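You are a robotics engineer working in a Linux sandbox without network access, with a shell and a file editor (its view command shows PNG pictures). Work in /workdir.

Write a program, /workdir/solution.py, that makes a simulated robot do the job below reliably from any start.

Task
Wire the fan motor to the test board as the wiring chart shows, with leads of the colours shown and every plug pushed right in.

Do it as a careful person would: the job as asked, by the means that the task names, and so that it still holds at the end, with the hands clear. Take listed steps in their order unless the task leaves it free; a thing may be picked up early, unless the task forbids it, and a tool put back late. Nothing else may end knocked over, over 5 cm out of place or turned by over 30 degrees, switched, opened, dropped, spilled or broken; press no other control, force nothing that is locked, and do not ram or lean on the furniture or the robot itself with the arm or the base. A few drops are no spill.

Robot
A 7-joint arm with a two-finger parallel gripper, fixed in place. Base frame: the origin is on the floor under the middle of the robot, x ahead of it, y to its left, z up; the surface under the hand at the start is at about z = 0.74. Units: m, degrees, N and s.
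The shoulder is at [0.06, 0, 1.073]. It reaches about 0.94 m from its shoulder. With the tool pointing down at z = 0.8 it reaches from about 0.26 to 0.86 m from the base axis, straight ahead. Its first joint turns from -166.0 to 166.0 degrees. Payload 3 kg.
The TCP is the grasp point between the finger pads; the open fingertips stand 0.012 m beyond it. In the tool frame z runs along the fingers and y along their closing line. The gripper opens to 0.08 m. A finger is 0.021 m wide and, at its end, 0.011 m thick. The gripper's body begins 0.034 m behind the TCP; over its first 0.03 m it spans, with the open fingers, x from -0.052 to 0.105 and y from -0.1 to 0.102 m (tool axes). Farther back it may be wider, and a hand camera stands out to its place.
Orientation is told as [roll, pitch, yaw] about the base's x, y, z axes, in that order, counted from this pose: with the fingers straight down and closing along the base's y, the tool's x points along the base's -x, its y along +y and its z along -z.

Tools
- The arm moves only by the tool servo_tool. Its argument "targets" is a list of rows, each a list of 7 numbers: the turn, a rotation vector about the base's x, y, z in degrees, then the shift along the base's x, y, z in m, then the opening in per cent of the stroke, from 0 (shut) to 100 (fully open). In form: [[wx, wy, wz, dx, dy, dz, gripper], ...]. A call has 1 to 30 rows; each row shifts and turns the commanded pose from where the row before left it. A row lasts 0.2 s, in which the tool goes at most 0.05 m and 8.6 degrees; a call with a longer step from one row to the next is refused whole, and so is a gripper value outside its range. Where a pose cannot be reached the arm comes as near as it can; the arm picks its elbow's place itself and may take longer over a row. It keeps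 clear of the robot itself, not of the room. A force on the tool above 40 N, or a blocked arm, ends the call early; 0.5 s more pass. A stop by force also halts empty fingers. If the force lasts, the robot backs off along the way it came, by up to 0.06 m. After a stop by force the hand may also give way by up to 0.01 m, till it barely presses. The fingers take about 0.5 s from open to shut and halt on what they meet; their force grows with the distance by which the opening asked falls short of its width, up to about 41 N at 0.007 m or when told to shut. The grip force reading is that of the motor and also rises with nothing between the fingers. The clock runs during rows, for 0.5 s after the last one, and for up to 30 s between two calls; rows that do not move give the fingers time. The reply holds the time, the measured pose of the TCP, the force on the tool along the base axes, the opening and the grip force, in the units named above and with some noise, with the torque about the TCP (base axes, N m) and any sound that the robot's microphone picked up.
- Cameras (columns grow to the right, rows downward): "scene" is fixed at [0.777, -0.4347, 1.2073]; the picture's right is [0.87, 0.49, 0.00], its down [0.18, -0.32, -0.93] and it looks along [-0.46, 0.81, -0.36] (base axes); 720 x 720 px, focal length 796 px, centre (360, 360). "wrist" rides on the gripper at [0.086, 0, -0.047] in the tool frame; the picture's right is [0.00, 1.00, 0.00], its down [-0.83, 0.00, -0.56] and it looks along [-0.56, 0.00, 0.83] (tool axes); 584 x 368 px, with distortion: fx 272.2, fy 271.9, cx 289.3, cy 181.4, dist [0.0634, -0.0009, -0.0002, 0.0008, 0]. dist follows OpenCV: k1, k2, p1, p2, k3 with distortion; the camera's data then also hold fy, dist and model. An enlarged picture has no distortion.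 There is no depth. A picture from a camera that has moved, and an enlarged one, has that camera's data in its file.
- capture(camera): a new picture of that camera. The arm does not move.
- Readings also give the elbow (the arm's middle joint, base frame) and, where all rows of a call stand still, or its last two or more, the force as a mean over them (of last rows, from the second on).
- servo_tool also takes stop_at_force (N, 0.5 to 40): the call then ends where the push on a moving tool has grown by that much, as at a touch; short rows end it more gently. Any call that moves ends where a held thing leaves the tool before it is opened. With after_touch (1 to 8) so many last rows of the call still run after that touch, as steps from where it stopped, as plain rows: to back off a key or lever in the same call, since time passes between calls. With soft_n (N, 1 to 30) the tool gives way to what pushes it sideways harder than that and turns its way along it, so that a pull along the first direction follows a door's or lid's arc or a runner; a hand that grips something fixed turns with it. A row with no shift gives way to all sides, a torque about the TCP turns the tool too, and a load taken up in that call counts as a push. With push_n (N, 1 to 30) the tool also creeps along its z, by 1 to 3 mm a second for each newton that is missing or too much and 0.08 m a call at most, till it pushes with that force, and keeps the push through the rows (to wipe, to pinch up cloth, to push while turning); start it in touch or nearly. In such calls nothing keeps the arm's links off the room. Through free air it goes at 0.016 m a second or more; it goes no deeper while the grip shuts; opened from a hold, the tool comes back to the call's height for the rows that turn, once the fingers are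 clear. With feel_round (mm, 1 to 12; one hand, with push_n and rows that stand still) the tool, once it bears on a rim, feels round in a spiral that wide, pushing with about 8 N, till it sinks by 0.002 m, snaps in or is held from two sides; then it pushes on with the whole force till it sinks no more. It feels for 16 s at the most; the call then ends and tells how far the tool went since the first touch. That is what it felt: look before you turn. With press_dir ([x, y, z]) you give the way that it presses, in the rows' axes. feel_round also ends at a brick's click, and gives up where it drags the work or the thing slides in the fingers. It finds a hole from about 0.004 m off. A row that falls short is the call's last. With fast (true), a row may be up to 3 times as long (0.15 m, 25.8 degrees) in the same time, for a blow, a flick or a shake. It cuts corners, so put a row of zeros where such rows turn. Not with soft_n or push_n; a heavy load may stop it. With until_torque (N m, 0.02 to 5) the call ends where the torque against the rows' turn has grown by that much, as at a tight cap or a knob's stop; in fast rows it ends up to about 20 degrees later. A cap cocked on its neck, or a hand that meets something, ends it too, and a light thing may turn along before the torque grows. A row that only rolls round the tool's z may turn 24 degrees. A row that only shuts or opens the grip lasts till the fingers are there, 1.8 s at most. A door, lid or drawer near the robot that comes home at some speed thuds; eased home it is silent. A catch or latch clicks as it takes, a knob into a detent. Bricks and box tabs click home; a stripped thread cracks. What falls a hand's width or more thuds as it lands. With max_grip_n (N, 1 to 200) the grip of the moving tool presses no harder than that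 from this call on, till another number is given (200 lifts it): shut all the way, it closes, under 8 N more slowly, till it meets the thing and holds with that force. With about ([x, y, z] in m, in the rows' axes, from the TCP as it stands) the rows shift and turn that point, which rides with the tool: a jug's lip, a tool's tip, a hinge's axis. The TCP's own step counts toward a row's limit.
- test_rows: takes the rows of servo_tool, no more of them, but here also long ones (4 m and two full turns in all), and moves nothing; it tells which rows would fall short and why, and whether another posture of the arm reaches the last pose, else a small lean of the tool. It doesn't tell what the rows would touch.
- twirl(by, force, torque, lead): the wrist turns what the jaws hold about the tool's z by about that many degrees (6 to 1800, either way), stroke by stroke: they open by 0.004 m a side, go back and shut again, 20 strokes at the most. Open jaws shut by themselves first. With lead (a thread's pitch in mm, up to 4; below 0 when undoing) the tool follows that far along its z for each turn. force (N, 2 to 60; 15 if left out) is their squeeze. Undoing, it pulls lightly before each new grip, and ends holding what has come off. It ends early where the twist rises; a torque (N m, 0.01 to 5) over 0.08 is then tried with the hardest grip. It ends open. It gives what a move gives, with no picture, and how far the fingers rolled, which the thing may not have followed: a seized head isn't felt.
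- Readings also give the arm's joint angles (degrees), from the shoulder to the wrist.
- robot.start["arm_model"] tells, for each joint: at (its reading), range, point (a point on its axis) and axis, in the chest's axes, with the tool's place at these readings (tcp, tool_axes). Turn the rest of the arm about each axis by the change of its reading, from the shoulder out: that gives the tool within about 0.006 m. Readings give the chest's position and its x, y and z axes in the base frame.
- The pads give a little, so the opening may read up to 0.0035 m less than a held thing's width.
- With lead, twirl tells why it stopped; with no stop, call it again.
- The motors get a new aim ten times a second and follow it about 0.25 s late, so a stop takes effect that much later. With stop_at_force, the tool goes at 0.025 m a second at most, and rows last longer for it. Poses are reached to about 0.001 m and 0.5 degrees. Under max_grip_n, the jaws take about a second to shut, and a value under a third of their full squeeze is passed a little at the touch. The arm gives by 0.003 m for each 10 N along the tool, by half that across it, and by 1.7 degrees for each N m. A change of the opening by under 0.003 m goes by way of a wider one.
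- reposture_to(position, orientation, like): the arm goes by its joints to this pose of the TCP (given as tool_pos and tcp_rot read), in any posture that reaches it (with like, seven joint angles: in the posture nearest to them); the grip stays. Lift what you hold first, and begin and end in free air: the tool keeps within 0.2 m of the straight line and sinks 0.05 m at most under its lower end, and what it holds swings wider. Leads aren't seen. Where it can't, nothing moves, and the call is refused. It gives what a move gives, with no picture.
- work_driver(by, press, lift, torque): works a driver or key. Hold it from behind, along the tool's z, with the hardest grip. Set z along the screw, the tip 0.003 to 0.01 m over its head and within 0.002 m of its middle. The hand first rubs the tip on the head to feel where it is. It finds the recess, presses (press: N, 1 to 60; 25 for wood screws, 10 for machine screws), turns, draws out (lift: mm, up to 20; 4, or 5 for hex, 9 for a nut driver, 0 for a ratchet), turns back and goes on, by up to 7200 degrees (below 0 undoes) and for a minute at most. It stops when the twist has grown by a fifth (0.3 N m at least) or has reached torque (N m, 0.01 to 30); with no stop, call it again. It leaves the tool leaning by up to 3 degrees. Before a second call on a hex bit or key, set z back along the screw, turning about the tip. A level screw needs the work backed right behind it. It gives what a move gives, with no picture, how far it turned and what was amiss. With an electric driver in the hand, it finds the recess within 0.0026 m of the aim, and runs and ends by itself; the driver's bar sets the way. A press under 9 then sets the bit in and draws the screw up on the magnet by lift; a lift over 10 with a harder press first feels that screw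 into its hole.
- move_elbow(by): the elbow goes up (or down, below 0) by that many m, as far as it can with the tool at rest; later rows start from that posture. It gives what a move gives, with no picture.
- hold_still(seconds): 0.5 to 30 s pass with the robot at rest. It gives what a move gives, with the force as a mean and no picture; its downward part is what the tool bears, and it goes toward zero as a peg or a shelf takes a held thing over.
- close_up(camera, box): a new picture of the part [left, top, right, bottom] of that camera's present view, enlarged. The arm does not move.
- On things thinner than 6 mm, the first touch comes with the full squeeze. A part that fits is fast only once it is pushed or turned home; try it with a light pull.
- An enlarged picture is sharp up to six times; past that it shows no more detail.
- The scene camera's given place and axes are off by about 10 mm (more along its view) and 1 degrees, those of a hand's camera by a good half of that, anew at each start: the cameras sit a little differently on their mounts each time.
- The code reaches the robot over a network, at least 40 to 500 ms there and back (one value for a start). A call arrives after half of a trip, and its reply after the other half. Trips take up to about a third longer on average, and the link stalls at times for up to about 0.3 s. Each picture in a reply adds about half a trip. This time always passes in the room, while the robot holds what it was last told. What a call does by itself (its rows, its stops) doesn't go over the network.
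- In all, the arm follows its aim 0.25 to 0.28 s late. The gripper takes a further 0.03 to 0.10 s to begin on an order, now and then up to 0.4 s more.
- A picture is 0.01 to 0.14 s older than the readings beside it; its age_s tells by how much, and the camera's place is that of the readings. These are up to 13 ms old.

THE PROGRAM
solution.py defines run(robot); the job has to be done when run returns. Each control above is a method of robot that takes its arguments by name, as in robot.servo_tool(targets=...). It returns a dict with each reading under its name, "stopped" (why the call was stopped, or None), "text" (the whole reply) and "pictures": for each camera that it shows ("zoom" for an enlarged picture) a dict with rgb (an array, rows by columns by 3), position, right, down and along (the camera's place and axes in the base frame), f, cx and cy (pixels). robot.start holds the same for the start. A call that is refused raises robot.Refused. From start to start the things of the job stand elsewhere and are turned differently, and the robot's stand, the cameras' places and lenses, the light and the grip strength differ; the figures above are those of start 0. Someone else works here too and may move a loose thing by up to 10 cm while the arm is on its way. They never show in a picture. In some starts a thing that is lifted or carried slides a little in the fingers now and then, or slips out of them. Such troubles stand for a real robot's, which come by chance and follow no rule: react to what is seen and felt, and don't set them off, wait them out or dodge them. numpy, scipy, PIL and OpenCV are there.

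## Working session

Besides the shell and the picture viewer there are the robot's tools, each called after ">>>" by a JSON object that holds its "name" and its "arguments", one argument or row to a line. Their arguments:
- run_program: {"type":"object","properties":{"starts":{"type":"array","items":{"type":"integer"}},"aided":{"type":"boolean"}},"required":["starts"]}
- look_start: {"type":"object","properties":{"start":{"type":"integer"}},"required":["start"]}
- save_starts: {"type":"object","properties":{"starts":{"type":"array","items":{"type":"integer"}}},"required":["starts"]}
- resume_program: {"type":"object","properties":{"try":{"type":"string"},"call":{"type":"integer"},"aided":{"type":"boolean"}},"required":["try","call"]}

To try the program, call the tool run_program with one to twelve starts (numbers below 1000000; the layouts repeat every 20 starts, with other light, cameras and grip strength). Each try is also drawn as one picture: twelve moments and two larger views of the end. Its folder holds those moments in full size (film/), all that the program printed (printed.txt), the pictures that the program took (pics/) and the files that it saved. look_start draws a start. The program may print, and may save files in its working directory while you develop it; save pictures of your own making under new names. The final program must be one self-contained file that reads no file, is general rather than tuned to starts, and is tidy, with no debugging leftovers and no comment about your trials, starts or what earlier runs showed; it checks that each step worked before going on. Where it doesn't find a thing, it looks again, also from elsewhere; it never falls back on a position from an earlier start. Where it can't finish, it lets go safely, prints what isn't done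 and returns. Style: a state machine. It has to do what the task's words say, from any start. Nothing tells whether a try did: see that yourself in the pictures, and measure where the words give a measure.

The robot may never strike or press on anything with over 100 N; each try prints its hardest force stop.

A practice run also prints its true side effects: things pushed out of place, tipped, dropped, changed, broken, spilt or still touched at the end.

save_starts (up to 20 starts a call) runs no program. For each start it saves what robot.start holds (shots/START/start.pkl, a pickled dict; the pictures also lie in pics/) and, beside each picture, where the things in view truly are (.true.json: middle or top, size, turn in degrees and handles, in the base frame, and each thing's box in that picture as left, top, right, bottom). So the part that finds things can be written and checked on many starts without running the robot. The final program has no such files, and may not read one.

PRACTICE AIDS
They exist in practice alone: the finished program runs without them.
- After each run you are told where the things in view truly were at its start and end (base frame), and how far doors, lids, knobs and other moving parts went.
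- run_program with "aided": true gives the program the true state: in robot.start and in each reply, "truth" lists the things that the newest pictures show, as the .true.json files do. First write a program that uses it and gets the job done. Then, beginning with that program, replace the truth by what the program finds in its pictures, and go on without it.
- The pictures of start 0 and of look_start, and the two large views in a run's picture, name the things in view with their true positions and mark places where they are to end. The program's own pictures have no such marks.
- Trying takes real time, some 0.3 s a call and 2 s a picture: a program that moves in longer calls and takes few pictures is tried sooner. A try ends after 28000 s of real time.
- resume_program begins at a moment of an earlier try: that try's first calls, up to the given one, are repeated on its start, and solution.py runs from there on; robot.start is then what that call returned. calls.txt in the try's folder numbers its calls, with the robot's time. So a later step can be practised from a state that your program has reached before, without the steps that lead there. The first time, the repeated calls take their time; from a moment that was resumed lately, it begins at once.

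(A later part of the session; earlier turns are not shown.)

View /workdir/v/scene0.png

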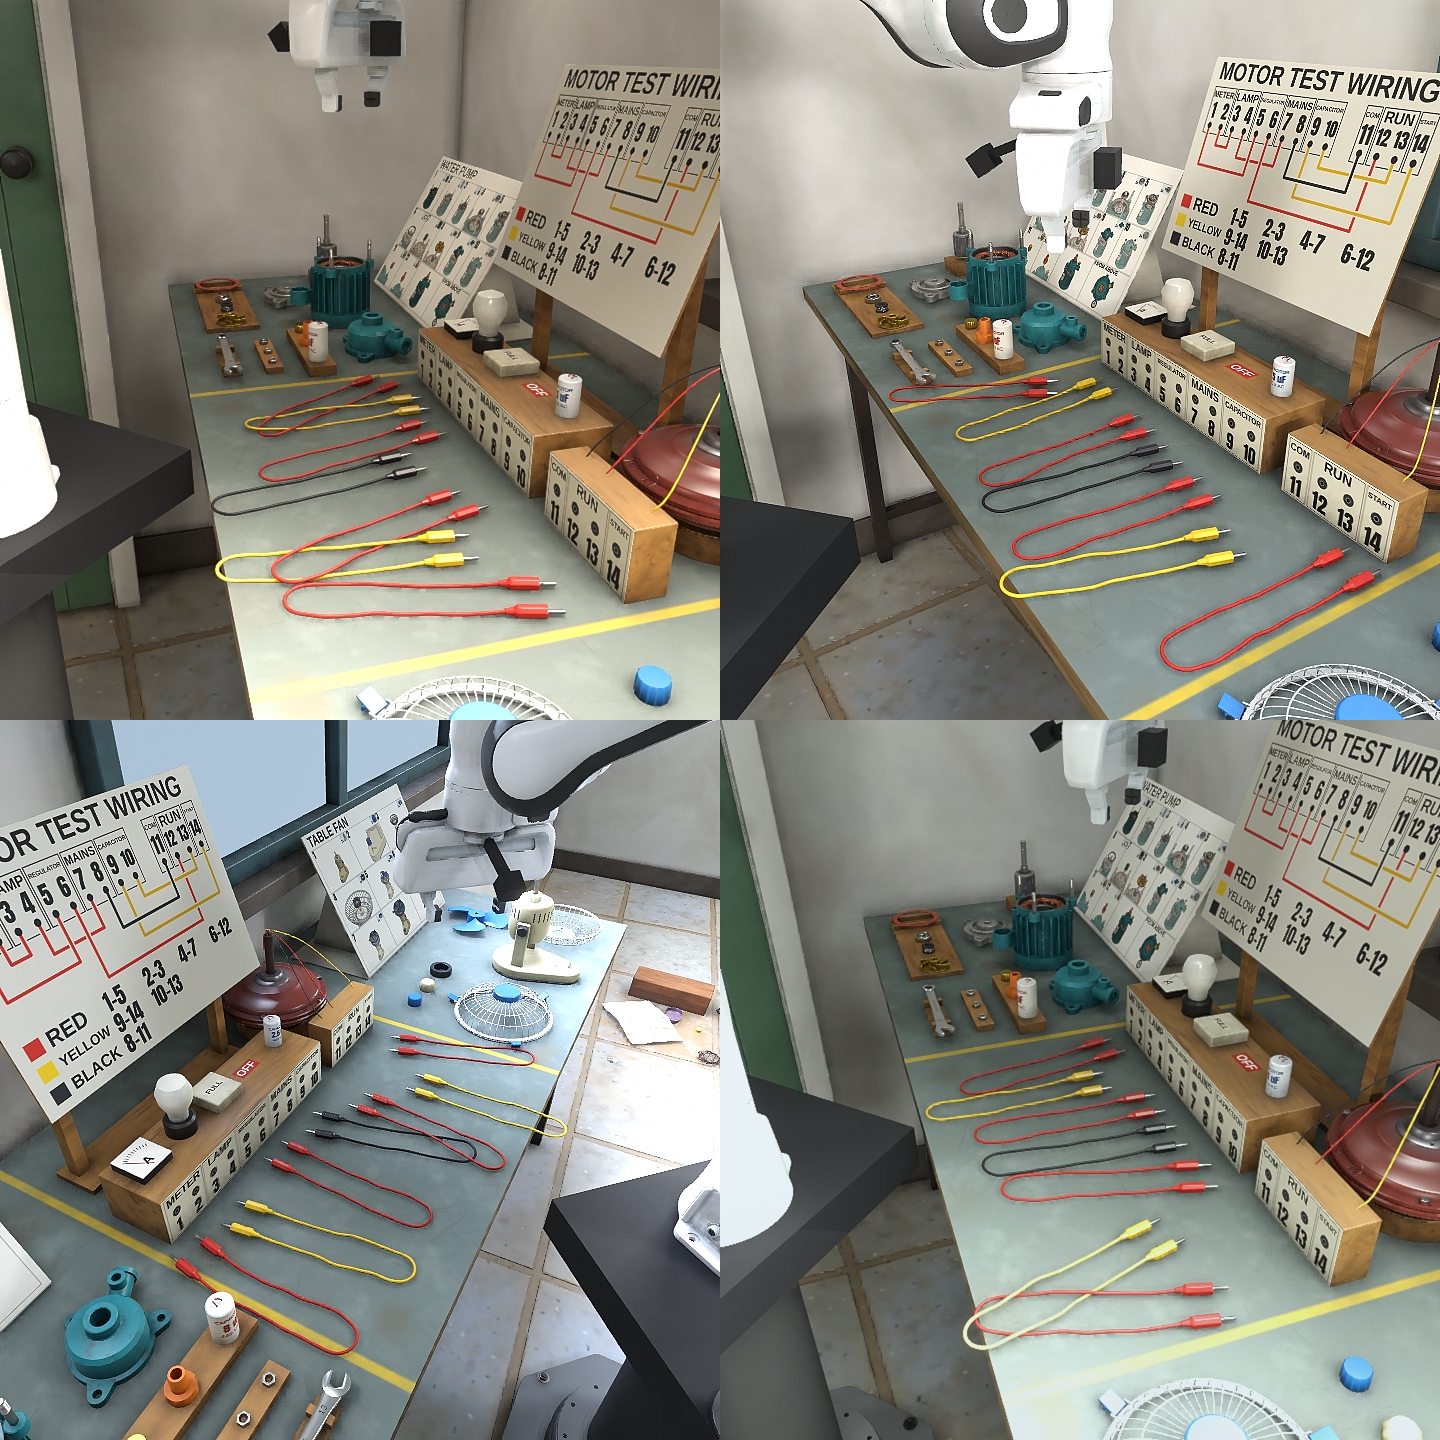

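View /workdir/v/scene1.png

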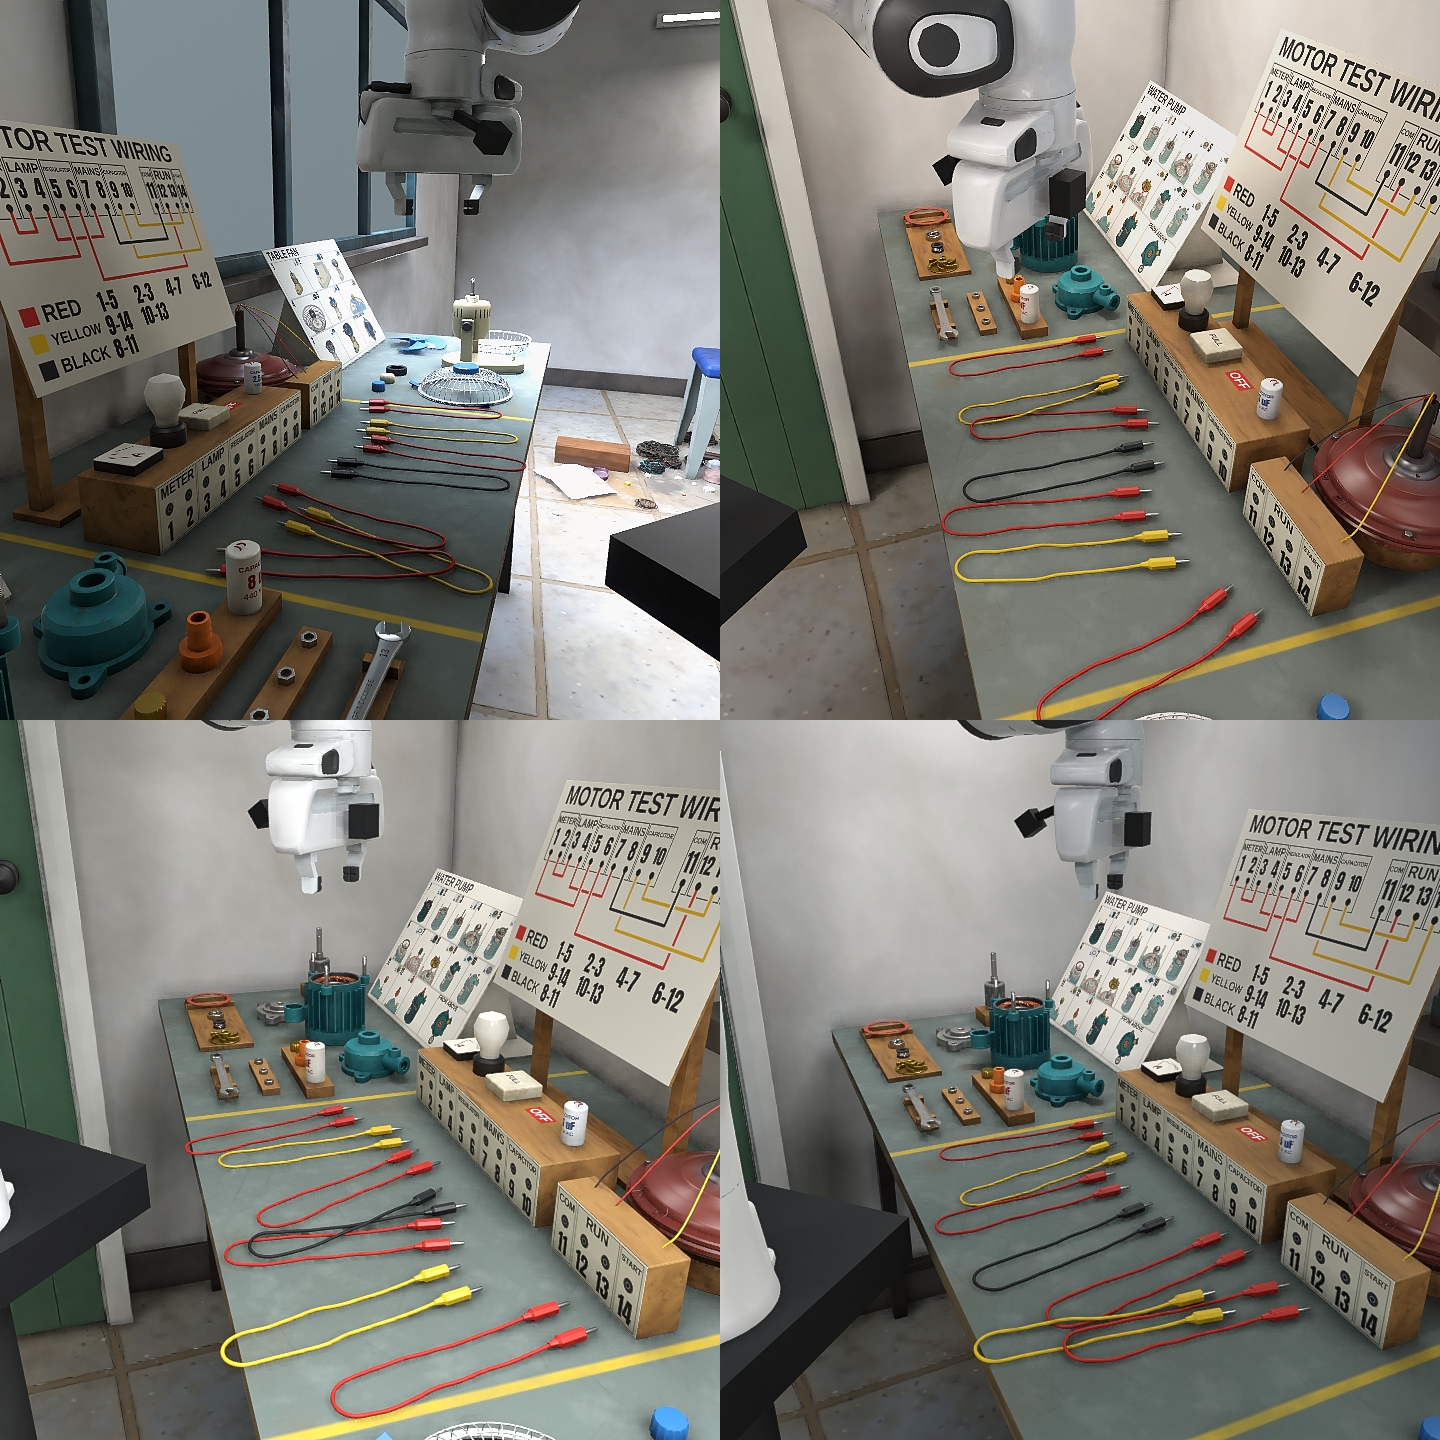

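View /workdir/v/wrist0.png

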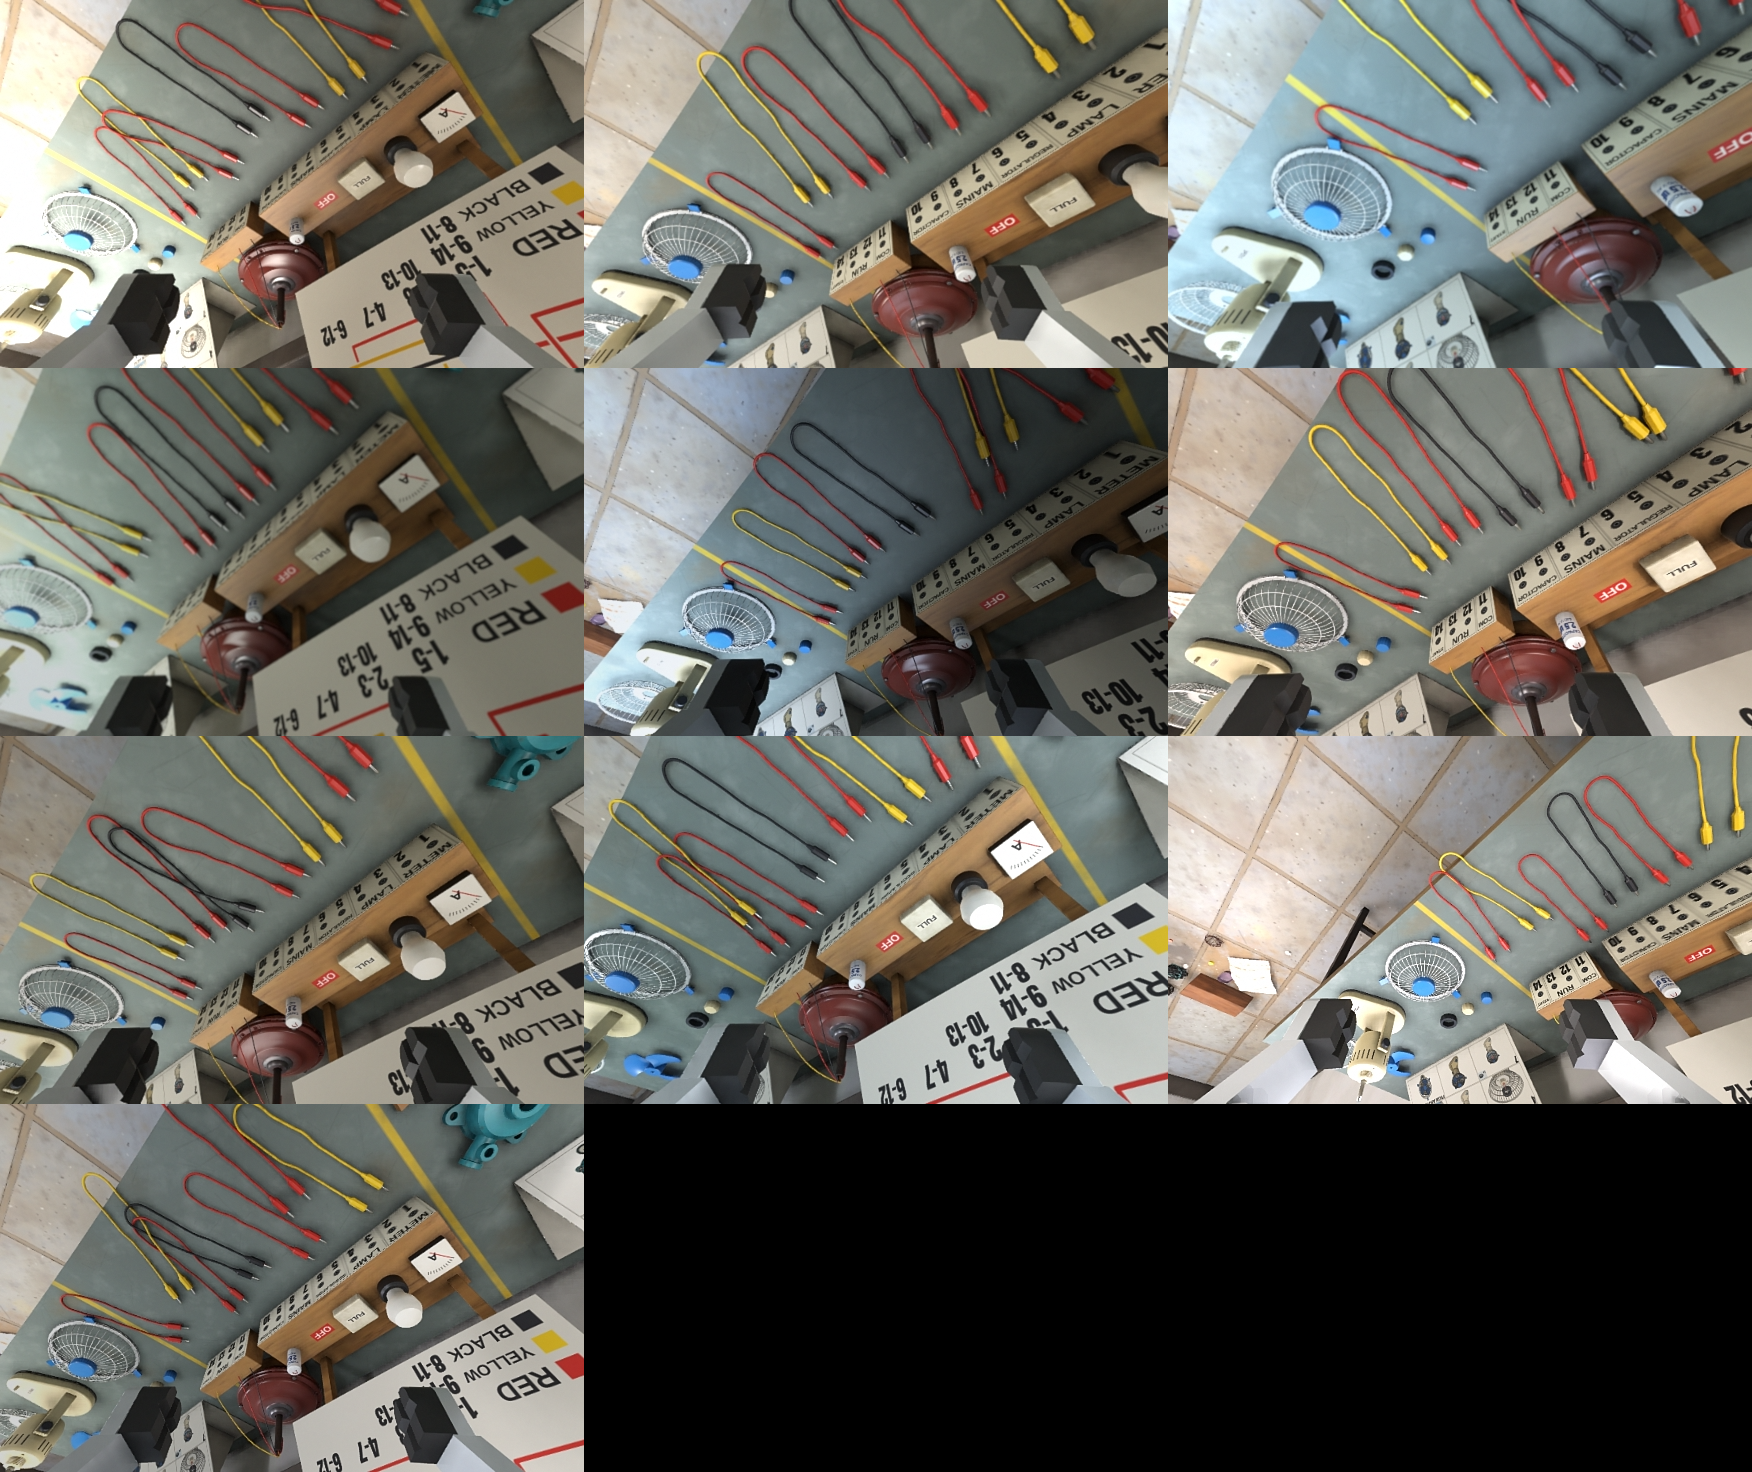

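View /workdir/v/scene2.png

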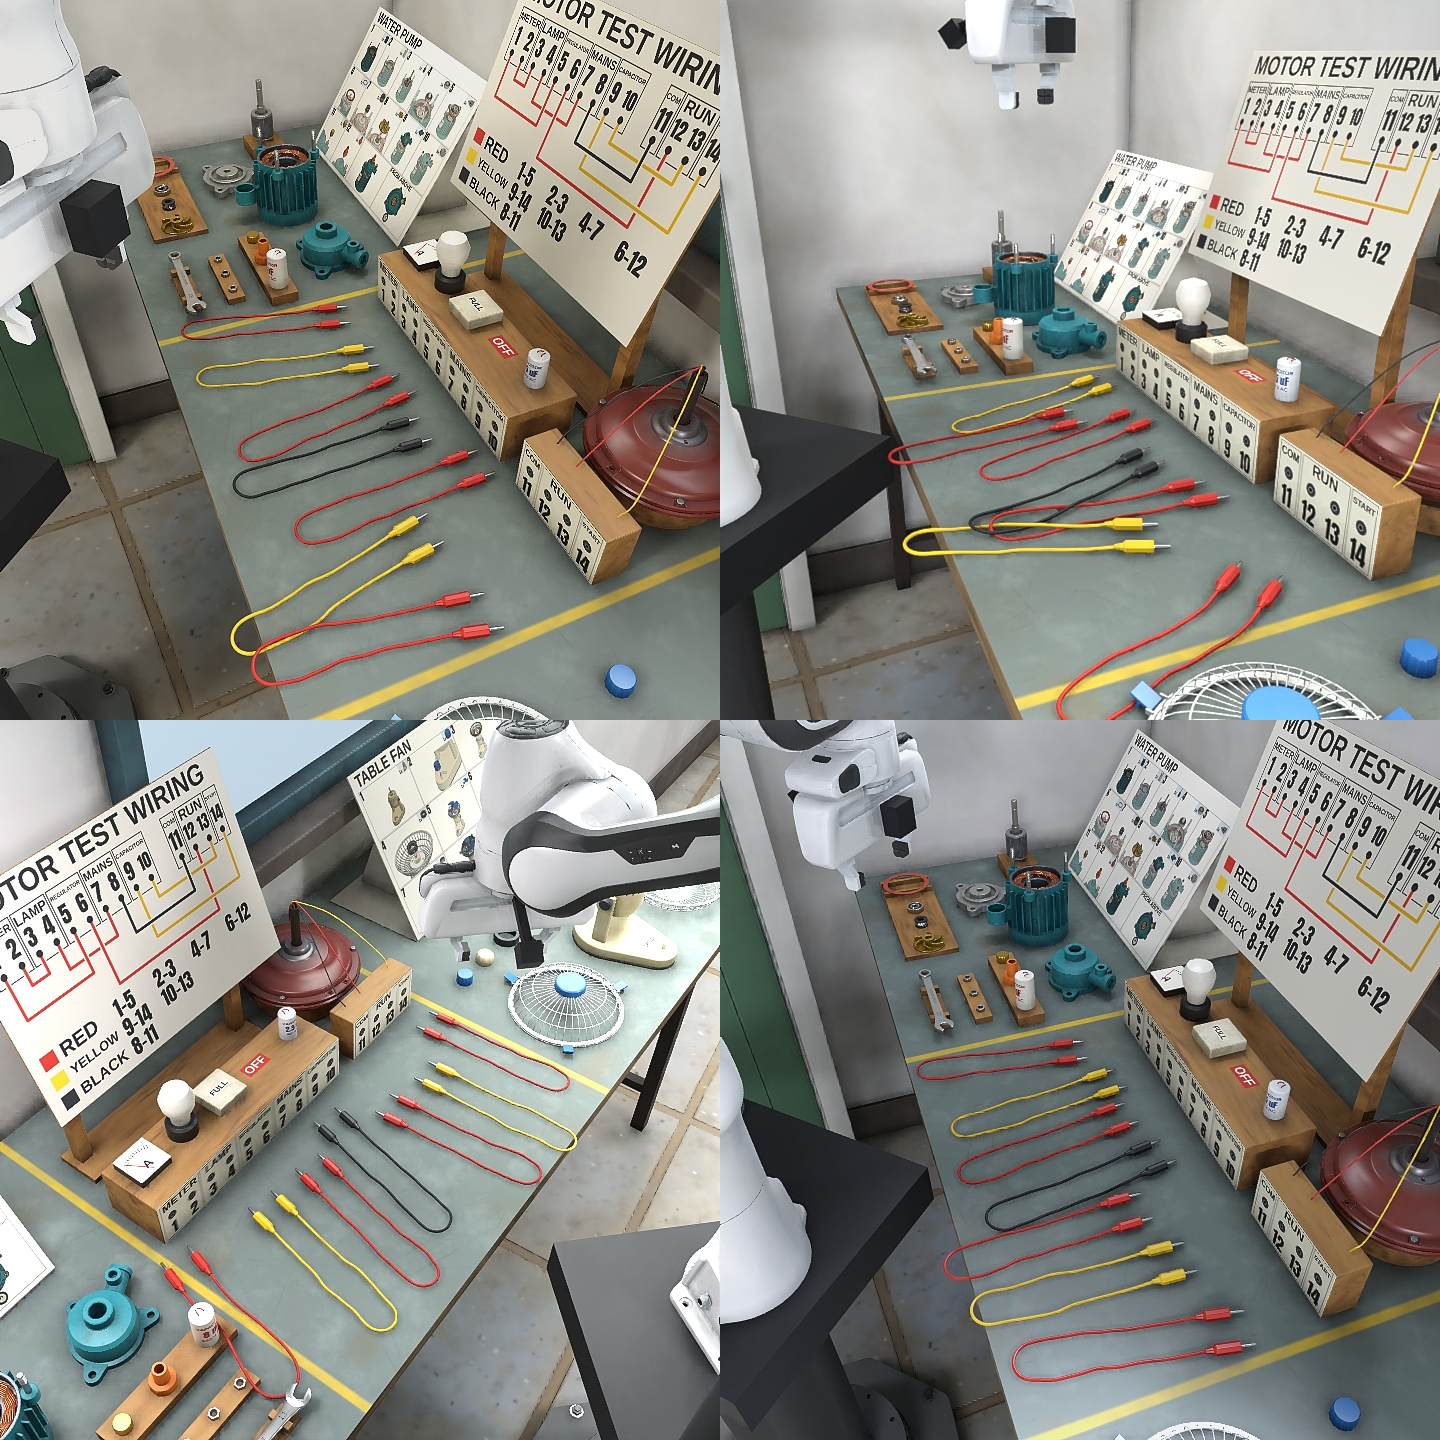

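View /workdir/v/scene3.png

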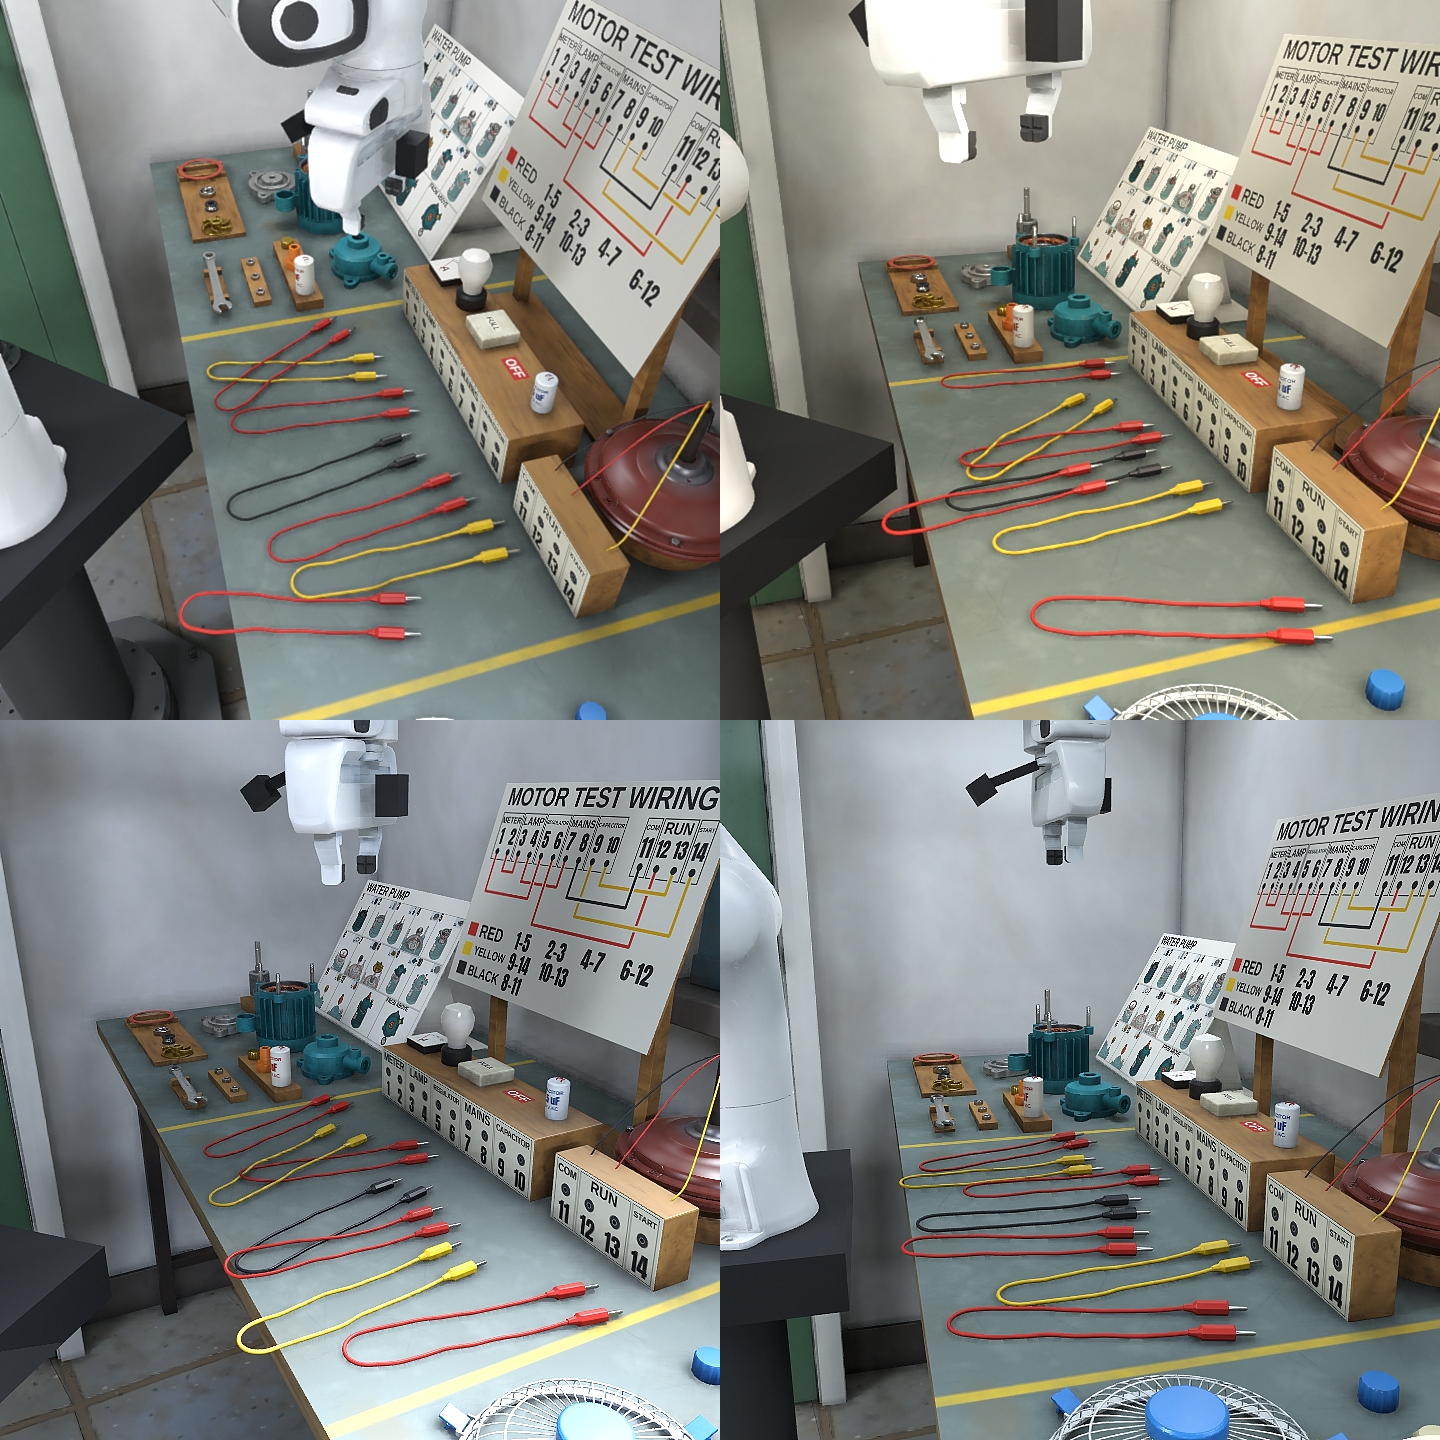

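View /workdir/v/scene4.png

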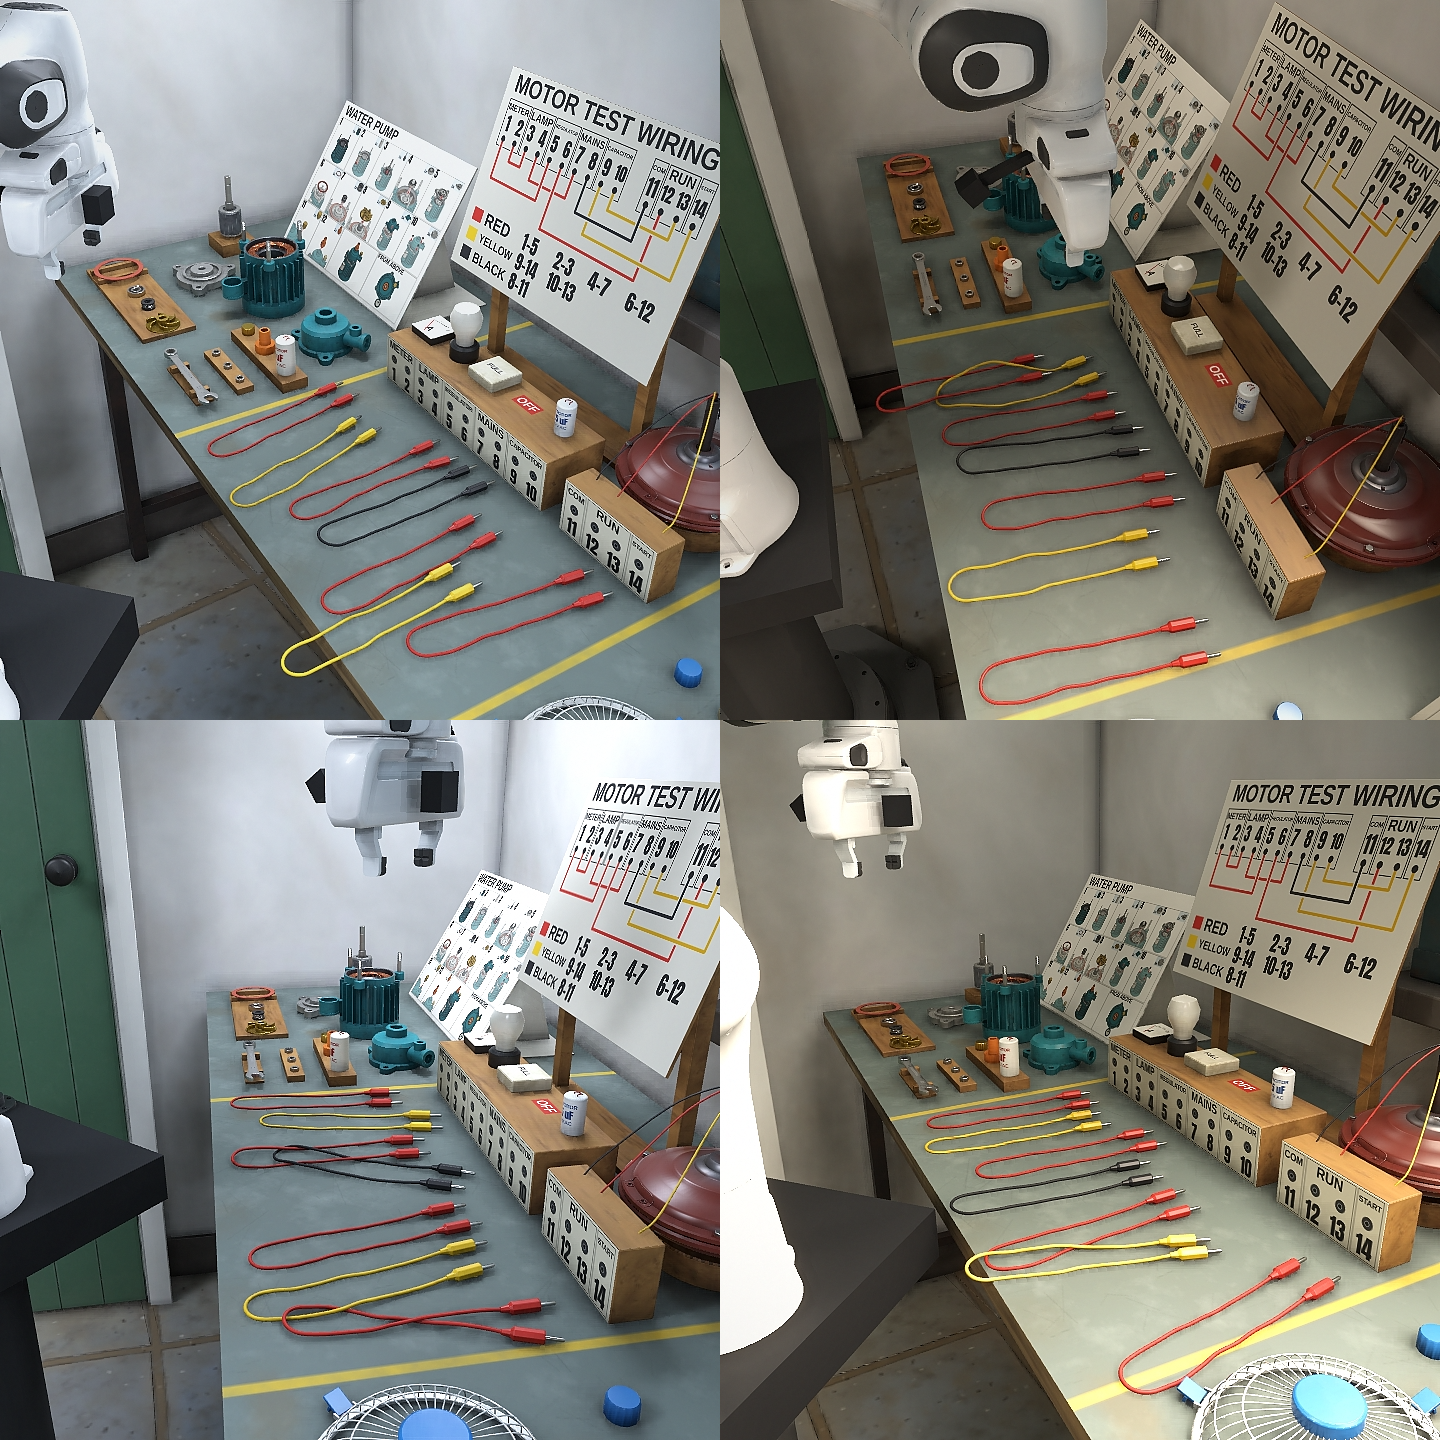

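```bash
cd /workdir; cat > dev/info.py <<'E'
import pickle,json,numpy as np
np.set_printoptions(precision=3,suppress=True,linewidth=200)
names=set()
for i in range(20):
    s=pickle.load(open(f'shots/{i}/start.pkl','rb'))
    w=s['pictures']['wrist']; R=np.array(s['arm_model']['tool_axes']).T
    p=np.array(s['tool_pos'])
    print(i,p,s['tcp_rot'],'chest',s['chest position'][2],'cam',R.T@(w['position']-p),R.T@w['along'],R.T@w['right'],w['f'],w['rgb'].shape,w.get('dist'),w.get('model'))
    sc=s['pictures']['scene']; print('    scene',sc['position'],sc['f'],sc.get('dist'), s['joint angles'])
    for c in('scene','wrist'):
        for t in json.load(open(f'shots/{i}/pics/000_{c}.true.json'))['things']: names.add(t['name'])
print(names)
E
python3 dev/info.py
```

```text
0 [0.312 0.372 1.161] [0.0, 0.0, 0.0] chest 1.0731 cam [ 0.086 -0.001 -0.047] [-0.562 -0.002  0.828] [-0.002  1.     0.001] 272.2 (368, 584, 3) [ 0.063 -0.001 -0.     0.001  0.   ] radial
    scene [ 0.777 -0.435  1.207] 796.4 None [54.0, -20.0, 1.7, 126.5, 0.6, 73.4, 55.4]
1 [0.385 0.362 1.056] [0.0, 0.0, 0.0] chest 1.073 cam [ 0.086  0.001 -0.047] [-0.562 -0.     0.828] [-0.  1.  0.] 272.2 (368, 584, 3) [ 0.063 -0.001 -0.     0.001  0.   ] radial
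    scene [ 0.602 -0.384  1.277] 742.7 None [48.0, -9.4, 0.1, 131.7, 0.0, 57.7, 48.1]
2 [0.399 0.277 1.07 ] [0.0, 0.0, 0.0] chest 1.0731 cam [ 0.086  0.001 -0.047] [-0.561 -0.     0.828] [-0.001  1.    -0.   ] 272.2 (368, 584, 3) [ 0.063 -0.001 -0.     0.001  0.   ] radial
    scene [-0.325  0.659  1.44 ] 647.5 None [37.2, -18.9, 2.0, 139.1, 0.8, 59.8, 38.7]
3 [0.346 0.439 1.125] [0.0, 0.0, 0.0] chest 1.073 cam [ 0.086 -0.    -0.047] [-0.562 -0.     0.827] [-0.  1. -0.] 272.2 (368, 584, 3) [ 0.063 -0.001 -0.     0.001  0.   ] radial
    scene [ 0.725 -0.413  1.358] 791.5 None [56.7, -6.1, 0.2, 117.6, 0.0, 68.5, 56.9]
4 [0.338 0.348 1.106] [0.0, 0.1, 0.0] chest 1.0731 cam [ 0.087  0.    -0.047] [-0.563 -0.001  0.826] [0.    1.    0.002] 272.2 (368, 584, 3) [ 0.063 -0.001 -0.     0.001  0.   ] radial
    scene [-0.296  0.776  1.107] 649.7 None [53.1, -19.2, -1.7, 133.8, -0.5, 65.4, 51.8]
5 [0.393 0.399 1.063] [0.0, 0.0, 0.0] chest 1.073 cam [ 0.085  0.001 -0.047] [-0.563  0.     0.827] [-0.  1.  0.] 272.2 (368, 584, 3) [ 0.063 -0.001 -0.     0.001  0.   ] radial
    scene [ 0.762 -0.201  1.39 ] 754.1 None [49.5, -4.2, 0.7, 124.8, 0.1, 59.4, 50.1]
6 [0.351 0.374 1.096] [0.0, 0.0, 0.0] chest 1.0731 cam [ 0.086 -0.001 -0.047] [-0.563 -0.     0.827] [0.001 1.    0.   ] 272.2 (368, 584, 3) [ 0.063 -0.001 -0.     0.001  0.   ] radial
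    scene [ 0.834 -0.438  1.233] 797.4 None [52.0, -13.6, 0.1, 129.9, 0.0, 63.7, 52.1]
7 [0.338 0.417 1.123] [0.0, 0.0, 0.0] chest 1.073 cam [ 0.086 -0.001 -0.048] [-0.563  0.     0.827] [-0.001  1.    -0.   ] 272.2 (368, 584, 3) [ 0.063 -0.001 -0.     0.001  0.   ] radial
    scene [ 0.656 -0.468  1.254] 773.3 None [55.3, -10.1, 0.9, 122.3, 0.2, 67.8, 56.2]
8 [0.395 0.103 1.148] [0.0, 0.0, 0.0] chest 1.0731 cam [ 0.085  0.001 -0.047] [-0.561 -0.001  0.828] [-0.     1.     0.001] 272.2 (368, 584, 3) [ 0.063 -0.001 -0.     0.001  0.   ] radial
    scene [ 0.76  -0.242  1.481] 758.6 None [13.4, -38.2, 3.1, 142.9, 1.9, 75.3, 15.3]
9 [0.306 0.339 1.147] [0.0, 0.0, 0.0] chest 1.0729 cam [ 0.086 -0.001 -0.047] [-0.562 -0.001  0.827] [0.    1.    0.001] 272.2 (368, 584, 3) [ 0.063 -0.001 -0.     0.001  0.   ] radial
    scene [ 0.743 -0.532  1.201] 803.5 None [60.0, -25.4, -5.1, 133.3, -2.3, 72.0, 56.1]
10 [0.37  0.272 1.079] [0.0, 0.0, 0.0] chest 1.0728 cam [ 0.086 -0.001 -0.048] [-0.561  0.     0.828] [-0.     1.    -0.001] 272.2 (368, 584, 3) [ 0.063 -0.001 -0.     0.001  0.   ] radial
    scene [-0.488  0.566  1.825] 970.9 None [48.4, -24.2, -6.6, 142.2, -3.1, 61.9, 43.8]
11 [0.036 0.38  1.068] [0.0, 0.0, 0.0] chest 1.0731 cam [ 0.085 -0.    -0.047] [-0.563  0.     0.827] [ 0.001  1.    -0.   ] 272.2 (368, 584, 3) [ 0.063 -0.001 -0.     0.001  0.   ] radial
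    scene [ 0.634 -0.3    1.494] 771.4 None [67.5, -32.1, 24.2, 147.9, 14.2, 62.6, 81.7]
12 [0.377 0.343 1.063] [0.0, 0.0, 0.0] chest 1.0731 cam [ 0.087  0.001 -0.047] [-0.563  0.     0.826] [-0.001  1.    -0.001] 272.2 (368, 584, 3) [ 0.063 -0.001 -0.     0.001  0.   ] radial
    scene [ 0.71  -0.309  1.46 ] 760.5 None [47.1, -13.3, 0.2, 134.6, 0.0, 58.7, 47.2]
13 [0.459 0.007 1.152] [0.0, 0.0, 0.0] chest 1.0731 cam [ 0.086 -0.001 -0.047] [-0.563 -0.     0.827] [0. 1. 0.] 272.2 (368, 584, 3) [ 0.063 -0.001 -0.     0.001  0.   ] radial
    scene [ 0.764 -0.477  1.226] 836.4 None [0.8, -28.9, 0.1, 135.5, 0.1, 73.5, 0.9]
14 [0.388 0.372 1.12 ] [0.0, 0.0, 0.0] chest 1.0732 cam [ 0.087 -0.    -0.047] [-0.562 -0.     0.827] [-0.     1.     0.001] 272.2 (368, 584, 3) [ 0.063 -0.001 -0.     0.001  0.   ] radial
    scene [ 0.653 -0.36   1.195] 770.7 None [47.6, -10.8, 0.9, 123.4, 0.2, 67.4, 48.4]
15 [0.427 0.022 1.137] [0.0, 0.0, 0.0] chest 1.073 cam [ 0.085 -0.    -0.047] [-0.562 -0.     0.827] [0.001 1.    0.001] 272.2 (368, 584, 3) [ 0.063 -0.001 -0.     0.001  0.   ] radial
    scene [ 0.203 -0.903  1.089] 808.5 None [1.8, -34.6, 1.4, 142.0, 0.8, 72.6, 2.6]
16 [0.024 0.434 1.069] [0.0, 0.0, 0.0] chest 1.0729 cam [ 0.086  0.001 -0.047] [-0.561  0.     0.828] [-0.     1.    -0.001] 272.2 (368, 584, 3) [ 0.063 -0.001 -0.     0.001  0.   ] radial
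    scene [ 0.627 -0.539  1.581] 989.1 None [59.0, -23.0, 33.4, 139.1, 14.2, 61.2, 83.3]
17 [0.483 0.023 1.058] [0.0, 0.0, 0.0] chest 1.0729 cam [ 0.086  0.001 -0.048] [-0.563  0.     0.827] [-0.  1. -0.] 272.2 (368, 584, 3) [ 0.063 -0.001 -0.     0.001  0.   ] radial
    scene [ 0.277 -0.662  1.522] 757.9 None [2.8, -20.6, 0.3, 142.4, 0.1, 58.2, 3.0]
18 [0.461 0.297 1.124] [0.0, 0.0, 0.0] chest 1.0729 cam [ 0.086  0.    -0.047] [-0.563  0.001  0.827] [0.002 1.    0.   ] 272.2 (368, 584, 3) [ 0.063 -0.001 -0.     0.001  0.   ] radial
    scene [ 0.886 -0.386  1.21 ] 797.4 None [36.2, -10.5, 0.3, 122.5, 0.1, 67.9, 36.5]
19 [-0.009  0.423  1.098] [0.0, 0.0, 0.0] chest 1.073 cam [ 0.087 -0.    -0.047] [-0.562 -0.     0.827] [0.    1.    0.001] 272.2 (368, 584, 3) [ 0.063 -0.001 -0.     0.001  0.   ] radial
    scene [ 0.571 -0.433  1.194] 765.6 None [60.1, -27.1, 35.2, 137.1, 16.7, 66.6, 85.5]
{'black test lead', 'red plug', 'yellow plug', 'yellow test lead', 'black plug', 'red test lead'}
```

```bash
cd /workdir; cat > dev/proj.py <<'E'
import pickle,json,numpy as np,cv2
def proj(c,P):
    P=np.atleast_2d(P)-c['position']
    x=P@c['right']/(P@c['along']);y=P@c['down']/(P@c['along'])
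    if c.get('dist') is not None:
        k1,k2,p1,p2,k3=c['dist'];r=x*x+y*y;s=1+k1*r+k2*r*r+k3*r**3
        x,y=x*s+2*p1*x*y+p2*(r+2*x*x),y*s+p1*(r+2*y*y)+2*p2*x*y
    return np.c_[c['cx']+c['f']*x,c['cy']+c.get('fy',c['f'])*y]
ims=[]
for i in [0,2,3,8,5,9]:
    s=pickle.load(open(f'shots/{i}/start.pkl','rb'));w=s['pictures']['wrist']
    im=cv2.resize(w['rgb'][:,:,::-1],None,fx=1.5,fy=1.5)
    for t in json.load(open(f'shots/{i}/pics/000_wrist.true.json'))['things']:
        if 'plug' in t['name']:
            u=proj(w,t['centre'])[0]*1.5
            cv2.circle(im,tuple(int(a) for a in u),4,(255,0,255),1)
    R=np.array(s['arm_model']['tool_axes']).T;p=np.array(s['tool_pos'])
    for sy in(-1,1):
      for sx in (-1,1):
        u=proj(w,p+R@np.array([sx*.0105,sy*.04,.012]))[0]*1.5
        cv2.circle(im,tuple(int(a) for a in u),4,(0,255,0),1)
    ims.append(im); print(i,{k:v for k,v in w.items() if k!='rgb'})
cv2.imwrite('v/a.png',np.vstack([np.hstack(ims[2*r:2*r+2]) for r in range(3)]))
E
python3 dev/proj.py
```

```text
0 {'position': array([0.2257, 0.3711, 1.2079]), 'right': array([ 2.2e-03,  1.0e+00, -5.0e-04]), 'down': array([ 0.8275, -0.0016,  0.5615]), 'along': array([ 0.5615, -0.0017, -0.8275]), 'f': 272.2, 'cx': 289.3, 'cy': 181.4, 'fy': 271.9, 'dist': array([ 0.0634, -0.0009, -0.0002,  0.0008,  0.    ]), 'model': 'radial', 'age_s': 0.054}
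2 {'position': array([0.3126, 0.2778, 1.1169]), 'right': array([1.2e-03, 1.0e+00, 5.0e-04]), 'down': array([ 0.8275, -0.0012,  0.5615]), 'along': array([ 5.615e-01, -2.000e-04, -8.275e-01]), 'f': 272.2, 'cx': 289.3, 'cy': 181.4, 'fy': 271.9, 'dist': array([ 0.0634, -0.0009, -0.0002,  0.0008,  0.    ]), 'model': 'radial', 'age_s': 0.109}
3 {'position': array([0.2595, 0.4387, 1.1722]), 'right': array([3.e-04, 1.e+00, 3.e-04]), 'down': array([ 8.268e-01, -5.000e-04,  5.625e-01]), 'along': array([ 0.5625,  0.    , -0.8268]), 'f': 272.2, 'cx': 289.3, 'cy': 181.4, 'fy': 271.9, 'dist': array([ 0.0634, -0.0009, -0.0002,  0.0008,  0.    ]), 'model': 'radial', 'age_s': 0.045}
8 {'position': array([0.3095, 0.1039, 1.1948]), 'right': array([ 5.0e-04,  1.0e+00, -1.2e-03]), 'down': array([8.280e-01, 2.000e-04, 5.608e-01]), 'along': array([ 0.5608, -0.0013, -0.828 ]), 'f': 272.2, 'cx': 289.3, 'cy': 181.4, 'fy': 271.9, 'dist': array([ 0.0634, -0.0009, -0.0002,  0.0008,  0.    ]), 'model': 'radial', 'age_s': 0.041}
5 {'position': array([0.3075, 0.3996, 1.1095]), 'right': array([0.e+00, 1.e+00, 1.e-04]), 'down': array([0.8266, 0.    , 0.5628]), 'along': array([ 5.628e-01,  1.000e-04, -8.266e-01]), 'f': 272.2, 'cx': 289.3, 'cy': 181.4, 'fy': 271.9, 'dist': array([ 0.0634, -0.0009, -0.0002,  0.0008,  0.    ]), 'model': 'radial', 'age_s': 0.044}
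9 {'position': array([0.2201, 0.3381, 1.1937]), 'right': array([-0.   ,  1.   , -0.001]), 'down': array([8.271e-01, 6.000e-04, 5.620e-01]), 'along': array([ 0.562 , -0.0009, -0.8271]), 'f': 272.2, 'cx': 289.3, 'cy': 181.4, 'fy': 271.9, 'dist': array([ 0.0634, -0.0009, -0.0002,  0.0008,  0.    ]), 'model': 'radial', 'age_s': 0.105}
```

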